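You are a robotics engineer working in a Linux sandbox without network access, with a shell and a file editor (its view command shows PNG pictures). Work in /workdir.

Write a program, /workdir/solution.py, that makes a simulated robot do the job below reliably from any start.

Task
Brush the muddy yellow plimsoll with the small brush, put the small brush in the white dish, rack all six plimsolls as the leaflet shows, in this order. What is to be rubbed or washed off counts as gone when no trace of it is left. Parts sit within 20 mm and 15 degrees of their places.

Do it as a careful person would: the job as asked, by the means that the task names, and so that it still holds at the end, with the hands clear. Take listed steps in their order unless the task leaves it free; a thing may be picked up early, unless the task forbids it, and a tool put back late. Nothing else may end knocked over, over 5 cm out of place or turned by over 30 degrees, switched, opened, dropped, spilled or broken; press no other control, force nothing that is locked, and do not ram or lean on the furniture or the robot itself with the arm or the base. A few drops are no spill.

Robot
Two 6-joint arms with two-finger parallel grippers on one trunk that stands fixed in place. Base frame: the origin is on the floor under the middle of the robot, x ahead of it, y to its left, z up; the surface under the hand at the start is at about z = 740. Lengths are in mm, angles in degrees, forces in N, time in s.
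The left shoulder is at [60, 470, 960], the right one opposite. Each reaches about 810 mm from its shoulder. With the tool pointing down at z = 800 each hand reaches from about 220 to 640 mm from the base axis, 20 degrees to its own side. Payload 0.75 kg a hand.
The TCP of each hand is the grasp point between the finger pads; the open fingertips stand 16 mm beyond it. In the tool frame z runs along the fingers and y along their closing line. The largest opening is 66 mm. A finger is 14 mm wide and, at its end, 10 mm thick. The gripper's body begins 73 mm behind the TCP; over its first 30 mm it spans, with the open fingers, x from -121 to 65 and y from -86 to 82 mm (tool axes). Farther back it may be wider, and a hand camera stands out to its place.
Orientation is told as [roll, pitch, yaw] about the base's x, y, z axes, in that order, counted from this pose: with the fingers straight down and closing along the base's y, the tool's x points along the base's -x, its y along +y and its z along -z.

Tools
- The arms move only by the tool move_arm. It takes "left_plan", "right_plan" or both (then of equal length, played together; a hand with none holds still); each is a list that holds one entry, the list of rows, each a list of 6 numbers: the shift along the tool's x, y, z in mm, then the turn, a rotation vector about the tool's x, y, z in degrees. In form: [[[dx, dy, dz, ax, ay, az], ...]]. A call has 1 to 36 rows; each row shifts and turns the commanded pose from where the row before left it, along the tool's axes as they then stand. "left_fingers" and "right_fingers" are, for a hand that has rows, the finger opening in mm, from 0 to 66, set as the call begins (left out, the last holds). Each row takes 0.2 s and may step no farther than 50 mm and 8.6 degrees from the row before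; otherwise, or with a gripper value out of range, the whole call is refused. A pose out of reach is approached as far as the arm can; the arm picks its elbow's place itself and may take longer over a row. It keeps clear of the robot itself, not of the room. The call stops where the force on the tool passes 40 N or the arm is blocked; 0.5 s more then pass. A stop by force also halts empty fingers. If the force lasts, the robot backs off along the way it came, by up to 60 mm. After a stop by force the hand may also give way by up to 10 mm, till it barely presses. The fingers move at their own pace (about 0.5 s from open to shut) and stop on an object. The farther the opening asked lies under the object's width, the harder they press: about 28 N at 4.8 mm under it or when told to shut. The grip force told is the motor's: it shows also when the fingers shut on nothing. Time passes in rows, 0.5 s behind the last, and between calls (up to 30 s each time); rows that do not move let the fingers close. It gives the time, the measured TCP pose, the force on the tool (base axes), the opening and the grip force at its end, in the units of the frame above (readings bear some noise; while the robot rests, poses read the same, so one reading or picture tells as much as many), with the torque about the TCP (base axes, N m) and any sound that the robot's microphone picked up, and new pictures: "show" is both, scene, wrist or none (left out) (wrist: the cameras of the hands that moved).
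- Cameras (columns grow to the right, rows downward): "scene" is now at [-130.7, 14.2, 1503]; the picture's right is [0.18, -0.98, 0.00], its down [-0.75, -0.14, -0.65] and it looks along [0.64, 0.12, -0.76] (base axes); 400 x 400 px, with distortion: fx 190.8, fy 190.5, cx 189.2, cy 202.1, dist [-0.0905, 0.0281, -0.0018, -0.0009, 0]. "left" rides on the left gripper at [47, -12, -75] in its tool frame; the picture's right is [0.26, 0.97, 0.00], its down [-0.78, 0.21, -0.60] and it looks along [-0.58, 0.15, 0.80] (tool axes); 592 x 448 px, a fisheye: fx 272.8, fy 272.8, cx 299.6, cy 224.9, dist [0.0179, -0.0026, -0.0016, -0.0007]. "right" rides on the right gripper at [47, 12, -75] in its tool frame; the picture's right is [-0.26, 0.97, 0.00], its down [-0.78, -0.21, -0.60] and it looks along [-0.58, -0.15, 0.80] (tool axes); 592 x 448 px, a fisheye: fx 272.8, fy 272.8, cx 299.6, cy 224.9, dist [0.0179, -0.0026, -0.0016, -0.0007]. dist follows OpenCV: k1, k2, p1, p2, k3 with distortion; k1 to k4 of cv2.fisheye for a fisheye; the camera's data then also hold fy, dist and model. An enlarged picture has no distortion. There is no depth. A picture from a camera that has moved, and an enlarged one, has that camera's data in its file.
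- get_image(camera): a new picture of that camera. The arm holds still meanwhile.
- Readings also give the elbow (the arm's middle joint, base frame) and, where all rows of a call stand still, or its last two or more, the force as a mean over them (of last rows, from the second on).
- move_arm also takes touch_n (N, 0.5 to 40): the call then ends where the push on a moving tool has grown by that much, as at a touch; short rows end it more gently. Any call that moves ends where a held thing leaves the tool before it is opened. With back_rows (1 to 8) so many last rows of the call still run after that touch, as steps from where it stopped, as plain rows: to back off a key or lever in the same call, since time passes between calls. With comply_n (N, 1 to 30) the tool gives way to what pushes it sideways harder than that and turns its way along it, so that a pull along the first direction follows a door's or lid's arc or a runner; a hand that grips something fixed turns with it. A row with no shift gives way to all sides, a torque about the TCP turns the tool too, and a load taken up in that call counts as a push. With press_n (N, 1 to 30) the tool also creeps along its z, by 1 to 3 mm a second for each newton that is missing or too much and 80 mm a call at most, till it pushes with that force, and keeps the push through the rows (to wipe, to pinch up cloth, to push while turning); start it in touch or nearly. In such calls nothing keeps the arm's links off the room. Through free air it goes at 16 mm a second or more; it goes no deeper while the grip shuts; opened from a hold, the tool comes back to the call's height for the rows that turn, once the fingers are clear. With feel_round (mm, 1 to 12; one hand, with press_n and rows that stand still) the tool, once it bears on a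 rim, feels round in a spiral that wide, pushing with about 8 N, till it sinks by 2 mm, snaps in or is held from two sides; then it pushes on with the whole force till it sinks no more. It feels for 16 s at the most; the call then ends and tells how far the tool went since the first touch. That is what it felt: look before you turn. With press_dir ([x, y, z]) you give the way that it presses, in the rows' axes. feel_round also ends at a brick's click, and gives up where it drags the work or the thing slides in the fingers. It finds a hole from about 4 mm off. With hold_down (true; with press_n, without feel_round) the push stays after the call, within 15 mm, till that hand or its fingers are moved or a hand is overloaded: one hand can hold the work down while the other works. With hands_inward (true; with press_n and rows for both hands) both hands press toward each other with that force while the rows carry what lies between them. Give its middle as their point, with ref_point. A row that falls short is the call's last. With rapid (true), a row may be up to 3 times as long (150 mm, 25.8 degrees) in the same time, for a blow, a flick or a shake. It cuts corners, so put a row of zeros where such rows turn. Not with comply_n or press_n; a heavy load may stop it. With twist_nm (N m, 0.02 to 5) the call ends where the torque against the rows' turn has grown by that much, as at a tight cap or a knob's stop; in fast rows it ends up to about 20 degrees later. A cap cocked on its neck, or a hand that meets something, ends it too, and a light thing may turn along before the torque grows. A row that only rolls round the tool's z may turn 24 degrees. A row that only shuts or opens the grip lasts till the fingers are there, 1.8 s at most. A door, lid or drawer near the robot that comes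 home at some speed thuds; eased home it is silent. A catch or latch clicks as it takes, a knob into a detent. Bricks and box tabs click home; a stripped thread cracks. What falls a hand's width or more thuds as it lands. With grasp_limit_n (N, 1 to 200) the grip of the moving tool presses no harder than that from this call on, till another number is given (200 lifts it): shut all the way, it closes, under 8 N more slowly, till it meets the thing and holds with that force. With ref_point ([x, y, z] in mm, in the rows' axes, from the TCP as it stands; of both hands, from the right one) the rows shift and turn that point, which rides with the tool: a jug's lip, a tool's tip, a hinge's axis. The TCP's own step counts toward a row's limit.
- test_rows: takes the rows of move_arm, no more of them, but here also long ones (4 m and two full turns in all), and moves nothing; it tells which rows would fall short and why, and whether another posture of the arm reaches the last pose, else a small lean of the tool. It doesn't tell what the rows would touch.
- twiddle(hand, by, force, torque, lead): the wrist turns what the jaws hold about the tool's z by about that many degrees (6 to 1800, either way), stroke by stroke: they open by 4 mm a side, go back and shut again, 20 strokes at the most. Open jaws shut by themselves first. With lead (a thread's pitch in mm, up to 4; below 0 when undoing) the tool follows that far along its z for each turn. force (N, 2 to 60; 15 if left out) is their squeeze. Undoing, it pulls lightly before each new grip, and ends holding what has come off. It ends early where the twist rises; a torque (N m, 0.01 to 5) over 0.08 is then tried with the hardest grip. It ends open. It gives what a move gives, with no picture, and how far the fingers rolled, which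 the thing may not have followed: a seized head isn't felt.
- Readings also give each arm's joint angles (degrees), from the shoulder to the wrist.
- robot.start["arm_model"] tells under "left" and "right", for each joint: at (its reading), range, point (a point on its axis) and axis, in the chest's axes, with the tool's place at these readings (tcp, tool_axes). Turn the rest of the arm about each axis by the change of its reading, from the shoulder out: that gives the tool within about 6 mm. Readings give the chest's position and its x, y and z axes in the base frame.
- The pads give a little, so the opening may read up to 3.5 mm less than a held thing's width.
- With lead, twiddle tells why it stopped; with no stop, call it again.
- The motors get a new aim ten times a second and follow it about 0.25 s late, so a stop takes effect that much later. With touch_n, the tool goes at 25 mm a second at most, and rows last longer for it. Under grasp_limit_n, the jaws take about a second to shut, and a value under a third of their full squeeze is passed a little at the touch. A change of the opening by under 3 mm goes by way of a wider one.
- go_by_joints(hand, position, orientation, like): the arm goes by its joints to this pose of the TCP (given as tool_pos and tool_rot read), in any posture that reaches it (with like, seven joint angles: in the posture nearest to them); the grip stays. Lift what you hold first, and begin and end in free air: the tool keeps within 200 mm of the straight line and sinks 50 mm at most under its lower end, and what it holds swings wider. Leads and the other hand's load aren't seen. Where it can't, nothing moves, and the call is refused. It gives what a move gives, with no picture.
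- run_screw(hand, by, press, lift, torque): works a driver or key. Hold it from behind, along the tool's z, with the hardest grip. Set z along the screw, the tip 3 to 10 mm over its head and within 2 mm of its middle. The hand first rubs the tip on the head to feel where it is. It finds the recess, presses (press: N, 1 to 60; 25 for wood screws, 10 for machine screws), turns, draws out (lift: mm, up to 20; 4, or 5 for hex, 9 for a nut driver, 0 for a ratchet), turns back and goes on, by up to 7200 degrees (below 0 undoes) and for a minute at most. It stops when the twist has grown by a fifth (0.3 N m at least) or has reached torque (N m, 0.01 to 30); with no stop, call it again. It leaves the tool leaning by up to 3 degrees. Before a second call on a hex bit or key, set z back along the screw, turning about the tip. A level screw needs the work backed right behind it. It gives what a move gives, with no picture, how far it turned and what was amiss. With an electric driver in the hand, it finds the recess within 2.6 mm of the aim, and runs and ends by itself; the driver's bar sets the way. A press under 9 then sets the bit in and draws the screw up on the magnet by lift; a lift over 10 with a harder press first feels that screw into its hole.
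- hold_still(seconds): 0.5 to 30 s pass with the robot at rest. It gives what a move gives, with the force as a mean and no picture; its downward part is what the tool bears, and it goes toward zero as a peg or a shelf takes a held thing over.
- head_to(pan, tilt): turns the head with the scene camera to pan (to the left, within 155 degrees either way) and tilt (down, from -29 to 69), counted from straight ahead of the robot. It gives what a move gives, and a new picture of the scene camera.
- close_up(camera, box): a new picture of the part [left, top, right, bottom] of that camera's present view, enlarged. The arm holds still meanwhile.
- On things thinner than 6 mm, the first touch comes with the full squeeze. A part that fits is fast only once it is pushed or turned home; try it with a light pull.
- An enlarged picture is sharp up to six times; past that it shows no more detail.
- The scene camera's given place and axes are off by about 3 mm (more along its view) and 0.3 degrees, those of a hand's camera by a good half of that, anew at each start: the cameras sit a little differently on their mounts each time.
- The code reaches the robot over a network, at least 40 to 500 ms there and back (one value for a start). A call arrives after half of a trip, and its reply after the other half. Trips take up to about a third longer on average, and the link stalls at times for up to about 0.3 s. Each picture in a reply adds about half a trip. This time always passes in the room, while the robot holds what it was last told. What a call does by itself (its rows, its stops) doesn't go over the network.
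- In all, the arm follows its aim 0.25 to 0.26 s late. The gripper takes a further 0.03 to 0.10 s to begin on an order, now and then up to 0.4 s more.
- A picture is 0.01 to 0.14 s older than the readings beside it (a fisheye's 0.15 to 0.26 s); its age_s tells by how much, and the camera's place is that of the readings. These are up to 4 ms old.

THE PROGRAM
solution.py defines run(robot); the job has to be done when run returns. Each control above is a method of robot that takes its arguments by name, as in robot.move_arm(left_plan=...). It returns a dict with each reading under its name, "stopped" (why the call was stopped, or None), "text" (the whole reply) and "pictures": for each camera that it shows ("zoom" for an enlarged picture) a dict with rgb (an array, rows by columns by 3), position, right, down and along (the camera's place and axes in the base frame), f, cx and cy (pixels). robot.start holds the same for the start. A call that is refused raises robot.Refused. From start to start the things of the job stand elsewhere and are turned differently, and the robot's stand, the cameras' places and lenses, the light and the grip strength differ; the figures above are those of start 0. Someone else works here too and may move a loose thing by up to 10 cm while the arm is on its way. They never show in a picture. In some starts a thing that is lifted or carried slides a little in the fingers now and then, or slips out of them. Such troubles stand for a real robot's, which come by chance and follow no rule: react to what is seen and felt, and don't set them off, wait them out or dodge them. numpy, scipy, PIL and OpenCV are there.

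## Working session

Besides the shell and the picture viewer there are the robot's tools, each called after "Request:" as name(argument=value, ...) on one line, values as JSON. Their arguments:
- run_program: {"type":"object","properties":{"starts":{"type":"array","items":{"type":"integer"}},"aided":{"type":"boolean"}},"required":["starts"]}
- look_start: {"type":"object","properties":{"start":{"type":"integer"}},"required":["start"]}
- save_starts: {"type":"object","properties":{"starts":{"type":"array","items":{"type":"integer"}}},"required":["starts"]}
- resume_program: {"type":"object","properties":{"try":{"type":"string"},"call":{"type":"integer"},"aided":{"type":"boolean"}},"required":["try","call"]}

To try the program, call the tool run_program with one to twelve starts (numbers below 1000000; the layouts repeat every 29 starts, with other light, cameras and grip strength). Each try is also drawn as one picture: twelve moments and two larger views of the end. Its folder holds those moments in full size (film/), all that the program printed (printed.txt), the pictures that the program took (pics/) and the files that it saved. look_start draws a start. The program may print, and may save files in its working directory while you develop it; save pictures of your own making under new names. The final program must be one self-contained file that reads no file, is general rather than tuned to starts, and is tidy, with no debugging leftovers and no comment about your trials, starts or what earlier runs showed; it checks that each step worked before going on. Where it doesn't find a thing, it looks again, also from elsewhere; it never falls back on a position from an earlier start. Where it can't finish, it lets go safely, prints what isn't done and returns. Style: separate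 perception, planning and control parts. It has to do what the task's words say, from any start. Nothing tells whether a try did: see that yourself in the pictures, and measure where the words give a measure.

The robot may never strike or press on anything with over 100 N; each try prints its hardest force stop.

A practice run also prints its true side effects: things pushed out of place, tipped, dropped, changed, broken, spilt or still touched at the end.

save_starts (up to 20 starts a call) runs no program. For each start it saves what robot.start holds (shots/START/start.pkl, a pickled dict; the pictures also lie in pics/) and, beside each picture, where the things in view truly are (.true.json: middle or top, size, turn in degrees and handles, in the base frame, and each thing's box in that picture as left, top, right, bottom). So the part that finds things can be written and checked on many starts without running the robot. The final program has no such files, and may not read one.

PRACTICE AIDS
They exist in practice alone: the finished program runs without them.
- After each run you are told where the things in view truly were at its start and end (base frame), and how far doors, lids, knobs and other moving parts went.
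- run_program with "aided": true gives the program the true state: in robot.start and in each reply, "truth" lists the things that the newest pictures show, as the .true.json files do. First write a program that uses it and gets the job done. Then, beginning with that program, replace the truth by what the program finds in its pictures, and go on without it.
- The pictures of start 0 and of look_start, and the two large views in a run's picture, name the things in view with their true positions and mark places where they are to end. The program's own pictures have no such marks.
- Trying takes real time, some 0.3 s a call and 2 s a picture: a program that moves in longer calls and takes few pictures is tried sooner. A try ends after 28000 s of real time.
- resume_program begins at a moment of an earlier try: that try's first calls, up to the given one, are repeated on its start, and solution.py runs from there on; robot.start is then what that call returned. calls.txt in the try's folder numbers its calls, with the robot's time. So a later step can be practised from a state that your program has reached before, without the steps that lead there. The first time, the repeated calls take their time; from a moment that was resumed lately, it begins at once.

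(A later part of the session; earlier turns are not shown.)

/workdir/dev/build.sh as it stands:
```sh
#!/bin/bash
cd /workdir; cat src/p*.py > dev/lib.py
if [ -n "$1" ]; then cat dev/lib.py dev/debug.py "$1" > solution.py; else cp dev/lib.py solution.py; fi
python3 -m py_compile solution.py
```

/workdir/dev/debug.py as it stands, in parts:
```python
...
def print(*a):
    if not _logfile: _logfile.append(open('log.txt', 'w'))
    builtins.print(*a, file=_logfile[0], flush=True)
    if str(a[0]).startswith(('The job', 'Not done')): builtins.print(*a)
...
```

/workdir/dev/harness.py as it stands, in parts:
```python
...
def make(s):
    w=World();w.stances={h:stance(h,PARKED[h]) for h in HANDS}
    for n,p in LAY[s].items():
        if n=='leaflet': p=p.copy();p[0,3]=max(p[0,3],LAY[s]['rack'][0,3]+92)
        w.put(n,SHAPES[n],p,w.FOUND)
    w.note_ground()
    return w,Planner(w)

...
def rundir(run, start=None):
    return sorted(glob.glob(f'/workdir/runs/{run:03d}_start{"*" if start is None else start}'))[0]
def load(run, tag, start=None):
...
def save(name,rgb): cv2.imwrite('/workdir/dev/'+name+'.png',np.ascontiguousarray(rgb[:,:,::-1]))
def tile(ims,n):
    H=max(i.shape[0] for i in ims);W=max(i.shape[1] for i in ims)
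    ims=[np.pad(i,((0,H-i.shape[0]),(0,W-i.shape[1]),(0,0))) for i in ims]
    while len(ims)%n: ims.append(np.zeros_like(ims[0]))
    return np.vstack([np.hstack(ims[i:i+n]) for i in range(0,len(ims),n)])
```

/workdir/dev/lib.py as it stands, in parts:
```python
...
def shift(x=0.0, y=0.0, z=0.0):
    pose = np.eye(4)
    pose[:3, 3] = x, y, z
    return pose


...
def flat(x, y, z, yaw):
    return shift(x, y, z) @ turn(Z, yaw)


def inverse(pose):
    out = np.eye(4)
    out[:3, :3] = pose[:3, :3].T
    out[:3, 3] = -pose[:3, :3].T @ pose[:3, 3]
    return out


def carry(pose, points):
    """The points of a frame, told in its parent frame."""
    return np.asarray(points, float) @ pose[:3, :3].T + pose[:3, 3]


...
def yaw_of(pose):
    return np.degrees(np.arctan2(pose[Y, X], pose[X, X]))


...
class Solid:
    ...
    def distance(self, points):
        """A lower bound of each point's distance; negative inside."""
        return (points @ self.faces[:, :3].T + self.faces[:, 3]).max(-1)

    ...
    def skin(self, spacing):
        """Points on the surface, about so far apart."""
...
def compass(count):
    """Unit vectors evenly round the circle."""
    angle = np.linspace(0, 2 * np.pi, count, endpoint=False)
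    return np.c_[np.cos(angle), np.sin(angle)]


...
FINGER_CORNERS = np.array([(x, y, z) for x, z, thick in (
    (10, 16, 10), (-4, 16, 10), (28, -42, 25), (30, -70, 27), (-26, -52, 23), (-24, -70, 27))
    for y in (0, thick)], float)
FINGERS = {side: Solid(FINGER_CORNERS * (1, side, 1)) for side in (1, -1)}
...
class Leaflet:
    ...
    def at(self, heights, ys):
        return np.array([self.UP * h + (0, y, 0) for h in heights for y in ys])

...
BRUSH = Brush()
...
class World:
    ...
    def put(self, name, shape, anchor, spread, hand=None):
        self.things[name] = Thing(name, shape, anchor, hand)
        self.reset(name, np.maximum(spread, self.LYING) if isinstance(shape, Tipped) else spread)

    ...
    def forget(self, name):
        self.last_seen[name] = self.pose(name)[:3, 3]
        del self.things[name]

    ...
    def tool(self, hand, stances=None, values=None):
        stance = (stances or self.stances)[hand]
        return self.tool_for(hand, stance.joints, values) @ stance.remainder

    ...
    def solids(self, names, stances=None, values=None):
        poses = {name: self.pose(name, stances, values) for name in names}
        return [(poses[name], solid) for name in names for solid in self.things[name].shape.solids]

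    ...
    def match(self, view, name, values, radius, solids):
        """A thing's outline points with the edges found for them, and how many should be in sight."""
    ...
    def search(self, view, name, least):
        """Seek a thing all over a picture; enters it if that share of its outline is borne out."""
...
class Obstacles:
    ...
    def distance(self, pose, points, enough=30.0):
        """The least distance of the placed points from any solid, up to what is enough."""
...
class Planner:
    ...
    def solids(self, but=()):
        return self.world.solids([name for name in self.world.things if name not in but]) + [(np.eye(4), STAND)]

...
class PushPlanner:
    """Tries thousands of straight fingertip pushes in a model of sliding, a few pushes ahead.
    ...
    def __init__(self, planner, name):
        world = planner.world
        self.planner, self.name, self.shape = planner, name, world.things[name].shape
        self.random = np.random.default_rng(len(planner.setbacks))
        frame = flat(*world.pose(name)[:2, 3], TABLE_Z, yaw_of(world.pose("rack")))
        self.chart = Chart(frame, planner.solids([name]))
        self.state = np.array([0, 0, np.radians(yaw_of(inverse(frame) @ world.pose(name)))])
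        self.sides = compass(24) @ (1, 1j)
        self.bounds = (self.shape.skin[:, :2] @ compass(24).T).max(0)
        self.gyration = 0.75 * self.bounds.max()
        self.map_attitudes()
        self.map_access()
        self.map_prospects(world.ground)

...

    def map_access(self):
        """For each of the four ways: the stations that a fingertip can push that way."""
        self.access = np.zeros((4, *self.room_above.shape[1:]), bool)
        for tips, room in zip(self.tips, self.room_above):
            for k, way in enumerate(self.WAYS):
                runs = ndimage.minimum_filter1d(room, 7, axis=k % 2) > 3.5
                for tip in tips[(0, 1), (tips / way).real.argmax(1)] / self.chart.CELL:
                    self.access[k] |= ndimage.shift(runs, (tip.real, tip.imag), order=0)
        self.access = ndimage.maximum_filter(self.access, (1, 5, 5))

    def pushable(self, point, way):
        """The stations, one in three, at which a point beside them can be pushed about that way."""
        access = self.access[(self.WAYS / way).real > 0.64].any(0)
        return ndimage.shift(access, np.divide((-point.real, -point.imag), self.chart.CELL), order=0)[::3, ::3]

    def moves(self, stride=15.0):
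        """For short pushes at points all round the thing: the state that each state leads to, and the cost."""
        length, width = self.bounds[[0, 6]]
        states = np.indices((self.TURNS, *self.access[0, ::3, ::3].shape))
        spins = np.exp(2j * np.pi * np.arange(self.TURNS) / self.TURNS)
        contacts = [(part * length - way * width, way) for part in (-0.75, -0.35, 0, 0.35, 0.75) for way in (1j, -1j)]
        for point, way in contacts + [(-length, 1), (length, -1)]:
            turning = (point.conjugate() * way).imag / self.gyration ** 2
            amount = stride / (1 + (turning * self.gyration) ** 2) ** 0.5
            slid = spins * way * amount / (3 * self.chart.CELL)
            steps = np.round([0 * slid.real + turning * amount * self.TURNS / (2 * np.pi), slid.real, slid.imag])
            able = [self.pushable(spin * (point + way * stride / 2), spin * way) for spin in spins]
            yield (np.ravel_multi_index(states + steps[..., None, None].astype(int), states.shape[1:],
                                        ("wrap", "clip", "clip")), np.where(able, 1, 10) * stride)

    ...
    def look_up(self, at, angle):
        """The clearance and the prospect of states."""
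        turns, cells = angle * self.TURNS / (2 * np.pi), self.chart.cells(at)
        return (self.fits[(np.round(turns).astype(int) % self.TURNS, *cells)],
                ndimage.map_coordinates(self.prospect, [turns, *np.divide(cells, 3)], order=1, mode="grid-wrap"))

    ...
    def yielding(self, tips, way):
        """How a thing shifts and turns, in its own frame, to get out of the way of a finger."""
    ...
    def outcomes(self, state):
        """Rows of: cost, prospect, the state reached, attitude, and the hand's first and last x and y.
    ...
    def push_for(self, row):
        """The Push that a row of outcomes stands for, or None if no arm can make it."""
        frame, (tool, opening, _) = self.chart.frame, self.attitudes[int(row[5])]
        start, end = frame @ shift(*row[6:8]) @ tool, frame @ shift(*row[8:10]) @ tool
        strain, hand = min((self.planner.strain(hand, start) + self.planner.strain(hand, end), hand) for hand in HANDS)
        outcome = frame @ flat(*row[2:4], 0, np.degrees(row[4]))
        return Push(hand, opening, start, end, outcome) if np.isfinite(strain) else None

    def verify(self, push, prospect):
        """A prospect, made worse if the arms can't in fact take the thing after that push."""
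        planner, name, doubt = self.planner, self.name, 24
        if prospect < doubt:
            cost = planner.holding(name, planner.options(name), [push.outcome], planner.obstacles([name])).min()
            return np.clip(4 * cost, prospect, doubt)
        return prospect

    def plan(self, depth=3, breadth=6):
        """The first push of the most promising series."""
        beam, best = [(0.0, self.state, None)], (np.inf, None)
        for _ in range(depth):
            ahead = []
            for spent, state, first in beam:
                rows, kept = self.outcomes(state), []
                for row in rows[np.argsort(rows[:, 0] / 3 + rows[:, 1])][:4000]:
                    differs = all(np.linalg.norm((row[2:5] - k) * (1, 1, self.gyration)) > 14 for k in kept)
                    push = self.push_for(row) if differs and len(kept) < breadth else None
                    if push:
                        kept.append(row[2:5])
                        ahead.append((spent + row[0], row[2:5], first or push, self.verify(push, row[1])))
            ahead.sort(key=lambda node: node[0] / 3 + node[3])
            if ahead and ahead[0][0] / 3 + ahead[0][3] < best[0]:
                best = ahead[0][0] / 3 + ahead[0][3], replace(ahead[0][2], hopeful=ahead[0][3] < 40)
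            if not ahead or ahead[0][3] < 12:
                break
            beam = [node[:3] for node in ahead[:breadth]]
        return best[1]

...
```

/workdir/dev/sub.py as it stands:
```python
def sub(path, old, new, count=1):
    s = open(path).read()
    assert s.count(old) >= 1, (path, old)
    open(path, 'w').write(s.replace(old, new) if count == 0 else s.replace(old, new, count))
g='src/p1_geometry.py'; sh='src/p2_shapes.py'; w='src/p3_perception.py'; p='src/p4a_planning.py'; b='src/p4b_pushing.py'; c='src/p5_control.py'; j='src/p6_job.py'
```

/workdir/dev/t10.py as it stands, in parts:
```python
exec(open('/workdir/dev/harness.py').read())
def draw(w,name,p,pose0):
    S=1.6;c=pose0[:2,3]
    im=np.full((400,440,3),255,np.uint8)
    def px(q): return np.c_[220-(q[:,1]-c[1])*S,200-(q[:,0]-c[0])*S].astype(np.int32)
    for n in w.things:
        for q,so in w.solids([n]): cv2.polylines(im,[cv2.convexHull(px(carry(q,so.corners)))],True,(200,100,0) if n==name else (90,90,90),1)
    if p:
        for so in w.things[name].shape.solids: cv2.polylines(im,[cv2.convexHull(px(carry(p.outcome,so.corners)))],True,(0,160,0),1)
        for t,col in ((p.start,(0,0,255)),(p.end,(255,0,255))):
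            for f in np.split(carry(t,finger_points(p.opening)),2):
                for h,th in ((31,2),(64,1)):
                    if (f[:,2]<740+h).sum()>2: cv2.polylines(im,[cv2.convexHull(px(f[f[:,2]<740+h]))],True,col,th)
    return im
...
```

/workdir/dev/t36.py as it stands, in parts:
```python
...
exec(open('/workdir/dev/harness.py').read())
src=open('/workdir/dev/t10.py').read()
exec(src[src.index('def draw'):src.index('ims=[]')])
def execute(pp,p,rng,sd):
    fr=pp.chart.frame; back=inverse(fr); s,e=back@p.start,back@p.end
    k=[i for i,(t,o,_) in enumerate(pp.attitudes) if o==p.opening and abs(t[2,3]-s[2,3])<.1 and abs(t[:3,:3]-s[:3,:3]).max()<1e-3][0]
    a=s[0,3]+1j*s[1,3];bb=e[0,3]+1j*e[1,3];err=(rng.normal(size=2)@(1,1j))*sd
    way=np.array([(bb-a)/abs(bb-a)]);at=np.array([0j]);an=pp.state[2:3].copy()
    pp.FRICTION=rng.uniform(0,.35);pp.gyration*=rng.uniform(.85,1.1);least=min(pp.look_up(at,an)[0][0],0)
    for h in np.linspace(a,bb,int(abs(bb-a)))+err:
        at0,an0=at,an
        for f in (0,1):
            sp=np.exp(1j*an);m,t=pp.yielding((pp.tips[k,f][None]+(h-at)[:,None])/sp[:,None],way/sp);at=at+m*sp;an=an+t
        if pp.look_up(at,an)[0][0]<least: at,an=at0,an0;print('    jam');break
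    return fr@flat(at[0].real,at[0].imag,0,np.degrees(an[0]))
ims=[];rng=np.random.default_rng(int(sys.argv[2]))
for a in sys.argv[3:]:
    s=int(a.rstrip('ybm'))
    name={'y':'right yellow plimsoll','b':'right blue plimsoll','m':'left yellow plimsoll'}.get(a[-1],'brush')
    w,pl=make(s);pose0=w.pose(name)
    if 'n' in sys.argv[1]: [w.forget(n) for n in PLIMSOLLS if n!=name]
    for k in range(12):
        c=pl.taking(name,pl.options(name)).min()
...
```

View /workdir/dev/m.png

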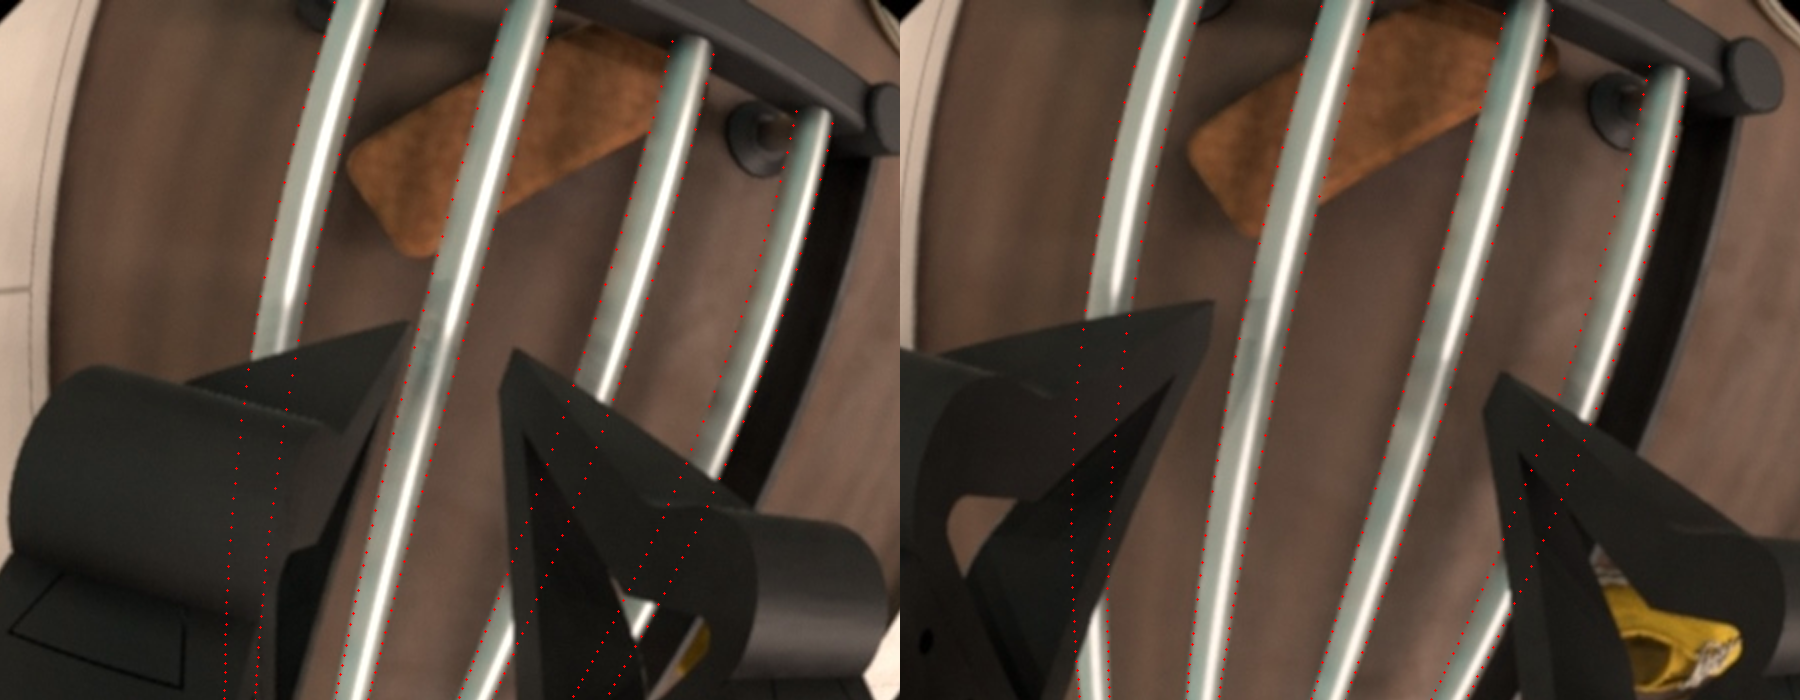

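```bash
cd /workdir; cat > dev/t44.py <<'E'
import sys,re; sys.path.insert(0,'/workdir/dev')
from harness import *
names=['bar1','bar2','bar3','bar4','rail']+(['plate']+['leg','foot']*2)*2
SK={s:FINGERS[s].skin(2) for s in (1,-1)}
for run,start in [tuple(map(int,a.split(":"))) for a in sys.argv[1:]]:
    L=open(rundir(run,start)+'/log.txt').read().splitlines()
    state=0
    for i,l in enumerate(L):
        if l.startswith('PUSH '): state=1;nobs=0;aim=l
        if l.startswith(('PUSHED','trouble','PLACED')): state=0
        m=re.match(r'  obs (\d+) (left|right)',l)
        if m and state: obs=int(m[1]);nobs+=1;k=0
        m=re.match(r'  #(\d+) t\d+ (\w+) rows (\d+) pos (\[.*?\]) F (\[.*?\]) w ([\d.]+)',l)
        if m and state and nobs==2:
            k+=1
            if k>1: continue
            w,v=load(run,obs,start);h=m[2]
            T=w.tool(h);T[:3,3]+=np.array(eval(m[4]))-w.stances[h].tool[:3,3]
            R=inverse(w.pose('rack'))@T
            if abs(R[1,3])>250 or abs(R[0,3])>90: continue
            res=[]
            for sd in (1,-1):
                P=SK[sd]+(0,sd*float(m[6])/2,0)
                for nm,(pose,s) in list(zip(names,w.solids(['rack']))):
                    d=s.distance(carry(inverse(pose)@T,P));kk=d.argmin();res.append((d[kk],nm,'in' if abs(SK[sd][kk,1])<1 else 'out'))
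            res.sort(key=lambda r:r[0])
            z=float(re.search(r'\[\s*[-\d.]+\s+[-\d.]+\s+([\d.]+)',aim)[1])
            print(run,start,m[1],f'x {R[0,3]:.1f} dz {T[2,3]-z:.1f} F{m[5]} w{m[6]}',' | '.join(f"{d:.1f} {a} {b}" for d,a,b in res[:2]))
E
python3 dev/t44.py 32:32 32:66 33:32 33:61 33:66 33:37
```

```text
32 32 52 x -68.7 dz -0.6 F[0.9, -2.5, 3.7] w56.9 2.4 bar1 in | 6.0 bar2 out
32 32 64 x -69.9 dz -1.1 F[1.3, 0.0, 3.6] w56.9 1.5 bar1 in | 7.4 bar2 out
32 32 76 x -13.1 dz 5.7 F[-0.6, 0.7, 10.1] w19.5 0.1 bar3 out | 1.2 bar2 in
32 32 95 x -16.5 dz -3.2 F[3.9, -3.9, 1.0] w19.3 0.7 bar3 out | 1.3 bar1 out
32 66 51 x -77.1 dz -3.1 F[3.7, 2.9, 3.2] w56.8 0.5 bar1 in | 5.5 bar2 out
32 66 66 x -68.2 dz -3.6 F[2.4, 2.7, 2.5] w56.7 2.6 bar1 in | 4.0 bar2 out
33 32 49 x -70.7 dz 5.9 F[-6.6, 5.3, 14.6] w56.4 3.1 bar2 out | 6.3 bar1 in
33 32 62 x -17.2 dz -4.2 F[-1.1, 0.0, 4.4] w20.1 2.0 bar1 out | 3.3 bar3 out
33 32 73 x 1.0 dz 0.7 F[-1.4, 0.8, 6.5] w56.0 1.9 bar3 in | 3.4 bar1 out
33 61 48 x -73.4 dz -0.7 F[-0.1, -0.2, 3.2] w57.0 1.8 bar2 out | 4.1 bar1 in
33 61 58 x 22.6 dz 10.2 F[-11.7, 8.4, 17.1] w18.8 3.2 bar4 out | 3.2 bar3 in
33 61 76 x 5.5 dz 10.8 F[-9.0, 5.6, 21.3] w54.8 0.3 bar2 in | 2.5 bar4 out
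33 61 96 x 21.7 dz 9.6 F[-8.2, 6.1, 20.4] w18.7 3.7 bar3 in | 3.8 bar4 out
33 66 50 x -74.4 dz -0.8 F[0.1, 0.0, 3.3] w57.1 3.2 bar1 in | 3.5 plate in
33 66 62 x -15.8 dz 0.4 F[-0.4, 0.1, 2.5] w19.6 3.3 bar3 out | 3.6 bar2 in
33 66 74 x -75.0 dz -0.1 F[0.2, -0.9, 3.7] w57.3 2.9 bar2 out | 2.9 bar1 in
33 66 84 x -70.5 dz 4.7 F[-7.3, -5.2, 8.3] w56.6 1.6 bar2 out | 6.6 bar1 in
33 66 109 x -75.1 dz -3.1 F[-3.7, -2.7, 2.0] w57.2 2.7 bar1 in | 4.7 bar2 out
33 66 135 x -71.1 dz 8.7 F[-0.7, -0.2, 18.8] w55.2 4.3 bar2 out | 5.4 bar1 in
33 66 149 x -71.1 dz 8.4 F[-3.4, -1.0, 18.6] w55.2 4.6 bar2 out | 5.1 bar1 in
33 66 175 x -71.4 dz 8.4 F[-4.6, -2.5, 16.6] w55.5 4.5 bar2 out | 5.3 bar1 in
33 37 67 x -72.3 dz -0.5 F[1.1, 0.1, 3.7] w56.7 2.3 bar2 out | 3.5 plate out
33 37 79 x -72.0 dz 2.6 F[1.8, 0.1, 2.9] w56.6 3.5 bar2 out | 5.2 bar1 in
33 37 106 x -69.6 dz 8.2 F[-16.6, -13.0, 11.1] w55.5 3.0 bar2 out | 6.7 bar1 in
33 37 128 x -73.8 dz -2.5 F[-1.4, -0.2, 3.5] w56.7 3.6 bar1 in | 3.8 bar2 out
33 37 150 x -73.3 dz -0.2 F[-1.2, -0.7, 3.7] w56.5 3.9 bar1 in | 4.0 bar2 out
33 37 170 x -73.8 dz 0.8 F[2.3, 1.1, 3.0] w57.1 2.4 bar2 out | 3.7 bar1 in
```

```bash
cd /workdir; python3 - <<'E'
exec(open('dev/sub.py').read())
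sub(g,"""    (10, 16, 10), (-4, 16, 10), (28, -42, 25), (30, -70, 27), (-26, -52, 23), (-24, -70, 27))
    for y in (0, thick)], float)""","""    (10, 16, 10), (18, -12, 21), (28, -42, 25), (30, -70, 27),
    (-4, 16, 10), (-13, -12, 21), (-26, -52, 24), (-24, -70, 27)) for y in (0, thick)], float)""")
E
./dev/build.sh; cat > dev/t45.py <<'E'
exec(open('/workdir/dev/harness.py').read())
src=open('/workdir/dev/t10.py').read()
exec(src[src.index('def draw'):src.index('ims=[]')])
w,pl=make(8);print(w.pose('rack')[:3,3],yaw_of(w.pose('rack')))
w.forget('left blue plimsoll')
w.put('brush',BRUSH,flat(580,-175,740,55),w.FOUND)
pp=PushPlanner(pl,'brush');print('prospect',pp.look_up(np.array([0j]),pp.state[2:])[1],len(pp.attitudes))
rows=pp.outcomes(pp.state);print(len(rows))
sel=rows[(rows[:,8]-rows[:,6]>5)]
print(len(sel))
ims=[];seen=set()
for r in sel[np.argsort(-sel[:,4]+sel[:,0]/300)]:
    if r[5] in seen: continue
    seen.add(r[5]);p=pp.push_for(r)
    print(r[:2],r[2:4],np.degrees(r[4]).round(),pp.attitudes[int(r[5])][0][:3,2].round(2),pp.attitudes[int(r[5])][1],r[6:],p and p.hand)
    if p: ims.append(cv2.resize(draw(w,'brush',p,w.pose('brush')),None,fx=.7,fy=.7,interpolation=cv2.INTER_AREA))
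    if len(seen)>11: break
if ims: save('m',tile(ims,6))
E
OMP_NUM_THREADS=1 python3 dev/t45.py
```

```text
[582.  50. 740.] 0.0
prospect [89.2] 182
3404
1746
[ 16.9 206.9] [10.  12.2] 65.0 [ 0.   0.5 -0.9] 57 [  0.  -60.   24.9 -49.7] right
[ 24.9 222.7] [11.  13.5] 65.0 [ 0.2  0.5 -0.8] 0 [-40.  -58.  -15.1 -47.7] right
[ 21.1 231.1] [11.4 13.8] 64.0 [-0.   0.5 -0.9] 0 [-44.  -66.  -13.5 -53.4] None
[ 20.9 207. ] [10.8 12.7] 63.0 [ 0.   0.5 -0.9] 0 [-36.  -64.  -11.1 -53.7] right
[ 23.4 231.4] [11.2 13.3] 63.0 [ 0.   0.5 -0.9] 20 [-52.  -58.  -27.1 -47.7] right
[ 14.8 155.7] [6.8 7.8] 61.0 [ 0.   0.3 -1. ] 57 [-70.  -58.  -53.4 -51.1] right
[ 10.7 132.9] [5.5 6.2] 60.0 [ 0.2  0.3 -0.9] 57 [-38.  -92.  -21.4 -85.1] None
[ 10.8 132.5] [5.3 6. ] 60.0 [ 0.5  0.3 -0.8] 57 [-24.  -92.   -7.4 -85.1] None
[  9.5 138.9] [5.5 6.1] 60.0 [-0.   0.3 -1. ] 57 [ -2.  -64.   14.6 -57.1] right
[ 20.3 155.4] [7.3 8.4] 62.0 [ 0.   0.3 -1. ] 20 [-50.  -58.  -30.6 -50. ] right
[ 12.1 149.1] [6.3 7. ] 60.0 [-0.   0.3 -1. ] 20 [-46. -68. -19. -68.] None
[ 12.1 131.7] [5.6 6.3] 60.0 [-0.   0.3 -1. ] 20 [-20.  -64.   -3.4 -57.1] right
```

```bash
cd /workdir; python3 - <<'E'
exec(open('dev/sub.py').read())
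s=open(b).read()
a=s.index("    def map_access(self):");e=s.index("    def pushable(self")
s=s[:a]+'''    def map_access(self):
        """For each of the four ways: the stations that a fingertip can push that way as far as."""
        self.access = np.zeros((4, *self.room_above.shape[1:]), bool)
        for k, way in enumerate(self.WAYS):
            for tips, room in zip(self.tips, self.room_above):
                runs = ndimage.minimum_filter1d(room, 9, axis=k % 2) > 3.5
                for tip in tips[(0, 1), (tips / way).real.argmax(1)] / self.chart.CELL + 4 * way:
                    self.access[k] |= ndimage.shift(runs, (tip.real, tip.imag), order=0)
            self.access[k] = ndimage.maximum_filter1d(self.access[k], 3, axis=1 - k % 2)

'''+s[e:]
s=s.replace("able = [self.pushable(spin * (point + way * stride / 2), spin * way) for spin in spins]","able = [self.pushable(spin * (point + way * stride), spin * way) for spin in spins]")
a=s.index("    def plan(self")
s=s[:a]+'''    def successors(self, state, known, breadth=5):
        """(cost, prospect, state, push) for the best pushes that lead to states unlike those known."""
        rows, found = self.outcomes(state), []
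        for row in rows[np.argsort(rows[:, 0] / 3 + rows[:, 1])][:6000]:
            new = np.linalg.norm((row[2:5] - known) * (1, 1, self.gyration), axis=1).min() > 11
            push = self.push_for(row) if new and len(found) < breadth else None
            if push:
                known.append(row[2:5])
                found.append((row[0], self.verify(push, row[1]), row[2:5], push))
        return found

    def plan(self, budget=40):
        """The first push of the most promising series, by a best-first search."""
        frontier, known, best = [(0.0, 0.0, self.state, None)], [self.state], (np.inf, None)
        while frontier and budget:
            spent, prospect, state, first = frontier.pop(np.argmin([node[0] / 3 + node[1] for node in frontier]))
            if first and prospect < 12:
                return first
            if first and spent / 3 + prospect < best[0]:
                best = spent / 3 + prospect, replace(first, hopeful=prospect < 40)
            frontier += [(spent + cost, prospect, after, first or push)
                         for cost, prospect, after, push in self.successors(state, known)]
            budget -= 1
        return best[1]
'''
open(b,'w').write(s)
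s=open('dev/t36.py').read()
s=s.replace("        if pp.look_up(at,an)[0][0]<least: at,an=at0,an0;print('    jam');break\n","""        if pp.look_up(at,an)[0][0]<least:
            for it in range(12):
                for ob in FEET+[pp.tips[k,0]+h,pp.tips[k,1]+h]:
                    sp=np.exp(1j*an);d=(at-ob.mean())/abs(at-ob.mean());m,t=pp.yielding((ob[None]-at[:,None])/sp[:,None],d/sp);at=at+m*sp;an=an+t
            if pp.look_up(at,an)[0][0]<least-3: at,an=at0,an0;print('    jam');break
""")
s=s.replace("    for h in np.linspace(a,bb","    FEET=[(carry(back@pp.planner.world.pose('rack'),np.c_[compass(16)*13.5+(x,y),np.zeros(16)])[:,:2]@(1,1j)) for x in (-74,74) for y in (-255.3,255.3)]\n    for h in np.linspace(a,bb")
s=s.replace("for k in range(12):","for k in range(16):")
open('dev/t36.py','w').write(s)
E
./dev/build.sh; export OMP_NUM_THREADS=1; (timeout 570 python3 dev/t36.py m 0 8 > /tmp/a.txt &  timeout 570 python3 dev/t36.py m2 0 3 20 24 25 28 > /tmp/b.txt; wait); cat /tmp/a.txt /tmp/b.txt
```

```text
  8 0 prospect 256 times 7 0
    clear left blue plimsoll right 0.5625 [ 400. -364.]
  8 1 prospect 204 times 6 37
      real room: tip 3.6 down 1.8 along 1.8 right 57 [-0. -0. -1.] False
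  8 2 prospect 207 times 6 4
      real room: tip 4.1 down 0.0 along 0.0 right 20 [-0.   0.3 -1. ] False
  8 3 prospect 198 times 6 7
      real room: tip 3.7 down 0.8 along 0.8 right 57 [ 0.   0.3 -1. ] False
  8 4 prospect 204 times 6 23
      real room: tip 3.7 down 0.8 along 0.8 right 57 [ 0.   0.3 -1. ] False
  8 5 prospect 209 times 7 30
      real room: tip 3.3 down 1.5 along -1.0 right 57 [-0.   0.3 -1. ] False
  8 6 prospect 169 times 11 14
      real room: tip 3.9 down -0.2 along -0.2 right 20 [-0.   0.3 -1. ] False
  8 7 prospect 81 times 13 18
      real room: tip 7.0 down 4.9 along 4.9 right 57 [ 0.   0.3 -1. ] False
  8 8 prospect 75 times 12 9
      real room: tip 8.0 down 8.0 along 2.5 right 57 [ 0.   0.5 -0.9] False
  8 9 prospect 192 times 6 9
      real room: tip 3.7 down 0.8 along -0.2 right 57 [-0.  -0.3 -1. ] False
  8 10 prospect 82 times 7 4
      real room: tip 5.5 down 4.9 along 3.9 right 20 [ 0.   0.5 -0.9] False
  8 11 prospect 98 times 8 3
      real room: tip 6.0 down 2.9 along 2.9 right 20 [ 0.   0.3 -1. ] False
  8 12 prospect 144 times 7 1
      real room: tip 11.1 down 11.1 along 1.9 right 0 [ 0.2  0.5 -0.8] False
  8 13 prospect 215 times 6 0
      real room: tip 3.6 down 0.8 along -0.8 right 57 [ 0.2  0.5 -0.8] False
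  8 14 prospect 368 times 6 0
8 pushes 14 taking inf
  3 0 prospect 480 times 7 34
    clear left blue plimsoll right 0.6722767699876527 [ 325. -193.]
  3 1 prospect 475 times 6 36
      real room: tip 3.7 down -0.4 along -0.4 left 20 [ 0.  -0.3 -1. ] False
  3 2 prospect 107 times 7 26
      real room: tip 7.4 down 7.3 along 0.4 right 57 [ 0.2  0.5 -0.8] False
  3 3 prospect 148 times 9 65
      real room: tip 16.9 down 3.9 along 3.9 right 20 [-0.  0. -1.] False
  3 4 prospect 63 times 14 23
      real room: tip 17.4 down 4.5 along 4.5 right 57 [ 0.  0. -1.] False
  3 5 prospect 60 times 7 14
      real room: tip 15.3 down 12.2 along 12.2 right 20 [-0.   0.3 -1. ] False
  3 6 prospect 70 times 8 19
      real room: tip 3.5 down 1.4 along 1.4 left 57 [ 0.  -0.3 -1. ] False
  3 7 prospect 54 times 6 18
      real room: tip 4.6 down 2.5 along 2.5 right 57 [ 0.   0.3 -1. ] False
  3 8 prospect 54 times 6 7
      real room: tip 10.7 down 10.7 along 5.3 right 0 [ 0.   0.5 -0.9] False
  3 9 prospect 64 times 6 6
      real room: tip 17.6 down 2.8 along 2.8 right 20 [ 0.3  0.  -1. ] False
  3 10 prospect 84 times 6 8
      real room: tip 12.7 down 10.0 along 5.9 right 57 [ 0.2  0.3 -0.9] False
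  3 11 prospect 138 times 7 14
      real room: tip 14.4 down -0.7 along -0.7 left 0 [-0.  -0.5 -0.9] False
  3 12 prospect 62 times 6 17
      real room: tip 3.9 down -0.2 along -0.2 left 57 [ 0.  -0.3 -1. ] False
  3 13 prospect 44 times 6 17
      real room: tip 30.0 down 20.0 along 15.0 right 0 [ 0.3 -0.  -1. ] False
  3 14 prospect 51 times 6 18
      real room: tip 15.0 down 15.0 along 15.0 right 57 [ 0.   0.5 -0.9] False
  3 15 prospect 63 times 6 14
      real room: tip 4.1 down 2.1 along 0.8 right 57 [ 0.5  0.3 -0.8] False
3 pushes 15 taking inf
  20 0 prospect 47 times 7 3
      real room: tip 6.0 down 3.9 along 3.9 right 20 [ 0.   0.3 -1. ] True
  20 1 prospect 36 times 8 2
      real room: tip 4.6 down 1.5 along 1.5 right 57 [ 0.2  0.3 -0.9] True
20 pushes 2 taking 1.1
  24 0 prospect 36 times 7 3
      real room: tip 5.3 down 3.5 along 3.5 right 0 [ 0.2  0.3 -0.9] True
24 pushes 1 taking 0.2
  25 0 prospect 44 times 7 2
      real room: tip 4.6 down 1.4 along 1.4 right 57 [ 0.2  0.3 -0.9] True
25 pushes 1 taking 0.6
  28 0 prospect 22 times 7 2
      real room: tip 7.6 down 4.5 along 4.5 right 57 [ 0.2  0.3 -0.9] True
28 pushes 1 taking 0.0
```

```bash
cd /workdir; python3 -c "
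import cv2,numpy as np
a,b=cv2.imread('dev/m.png'),cv2.imread('dev/m2.png');cv2.imwrite('dev/m.png',np.vstack([a,b[:840]]))"
```

```text
(no output)
```

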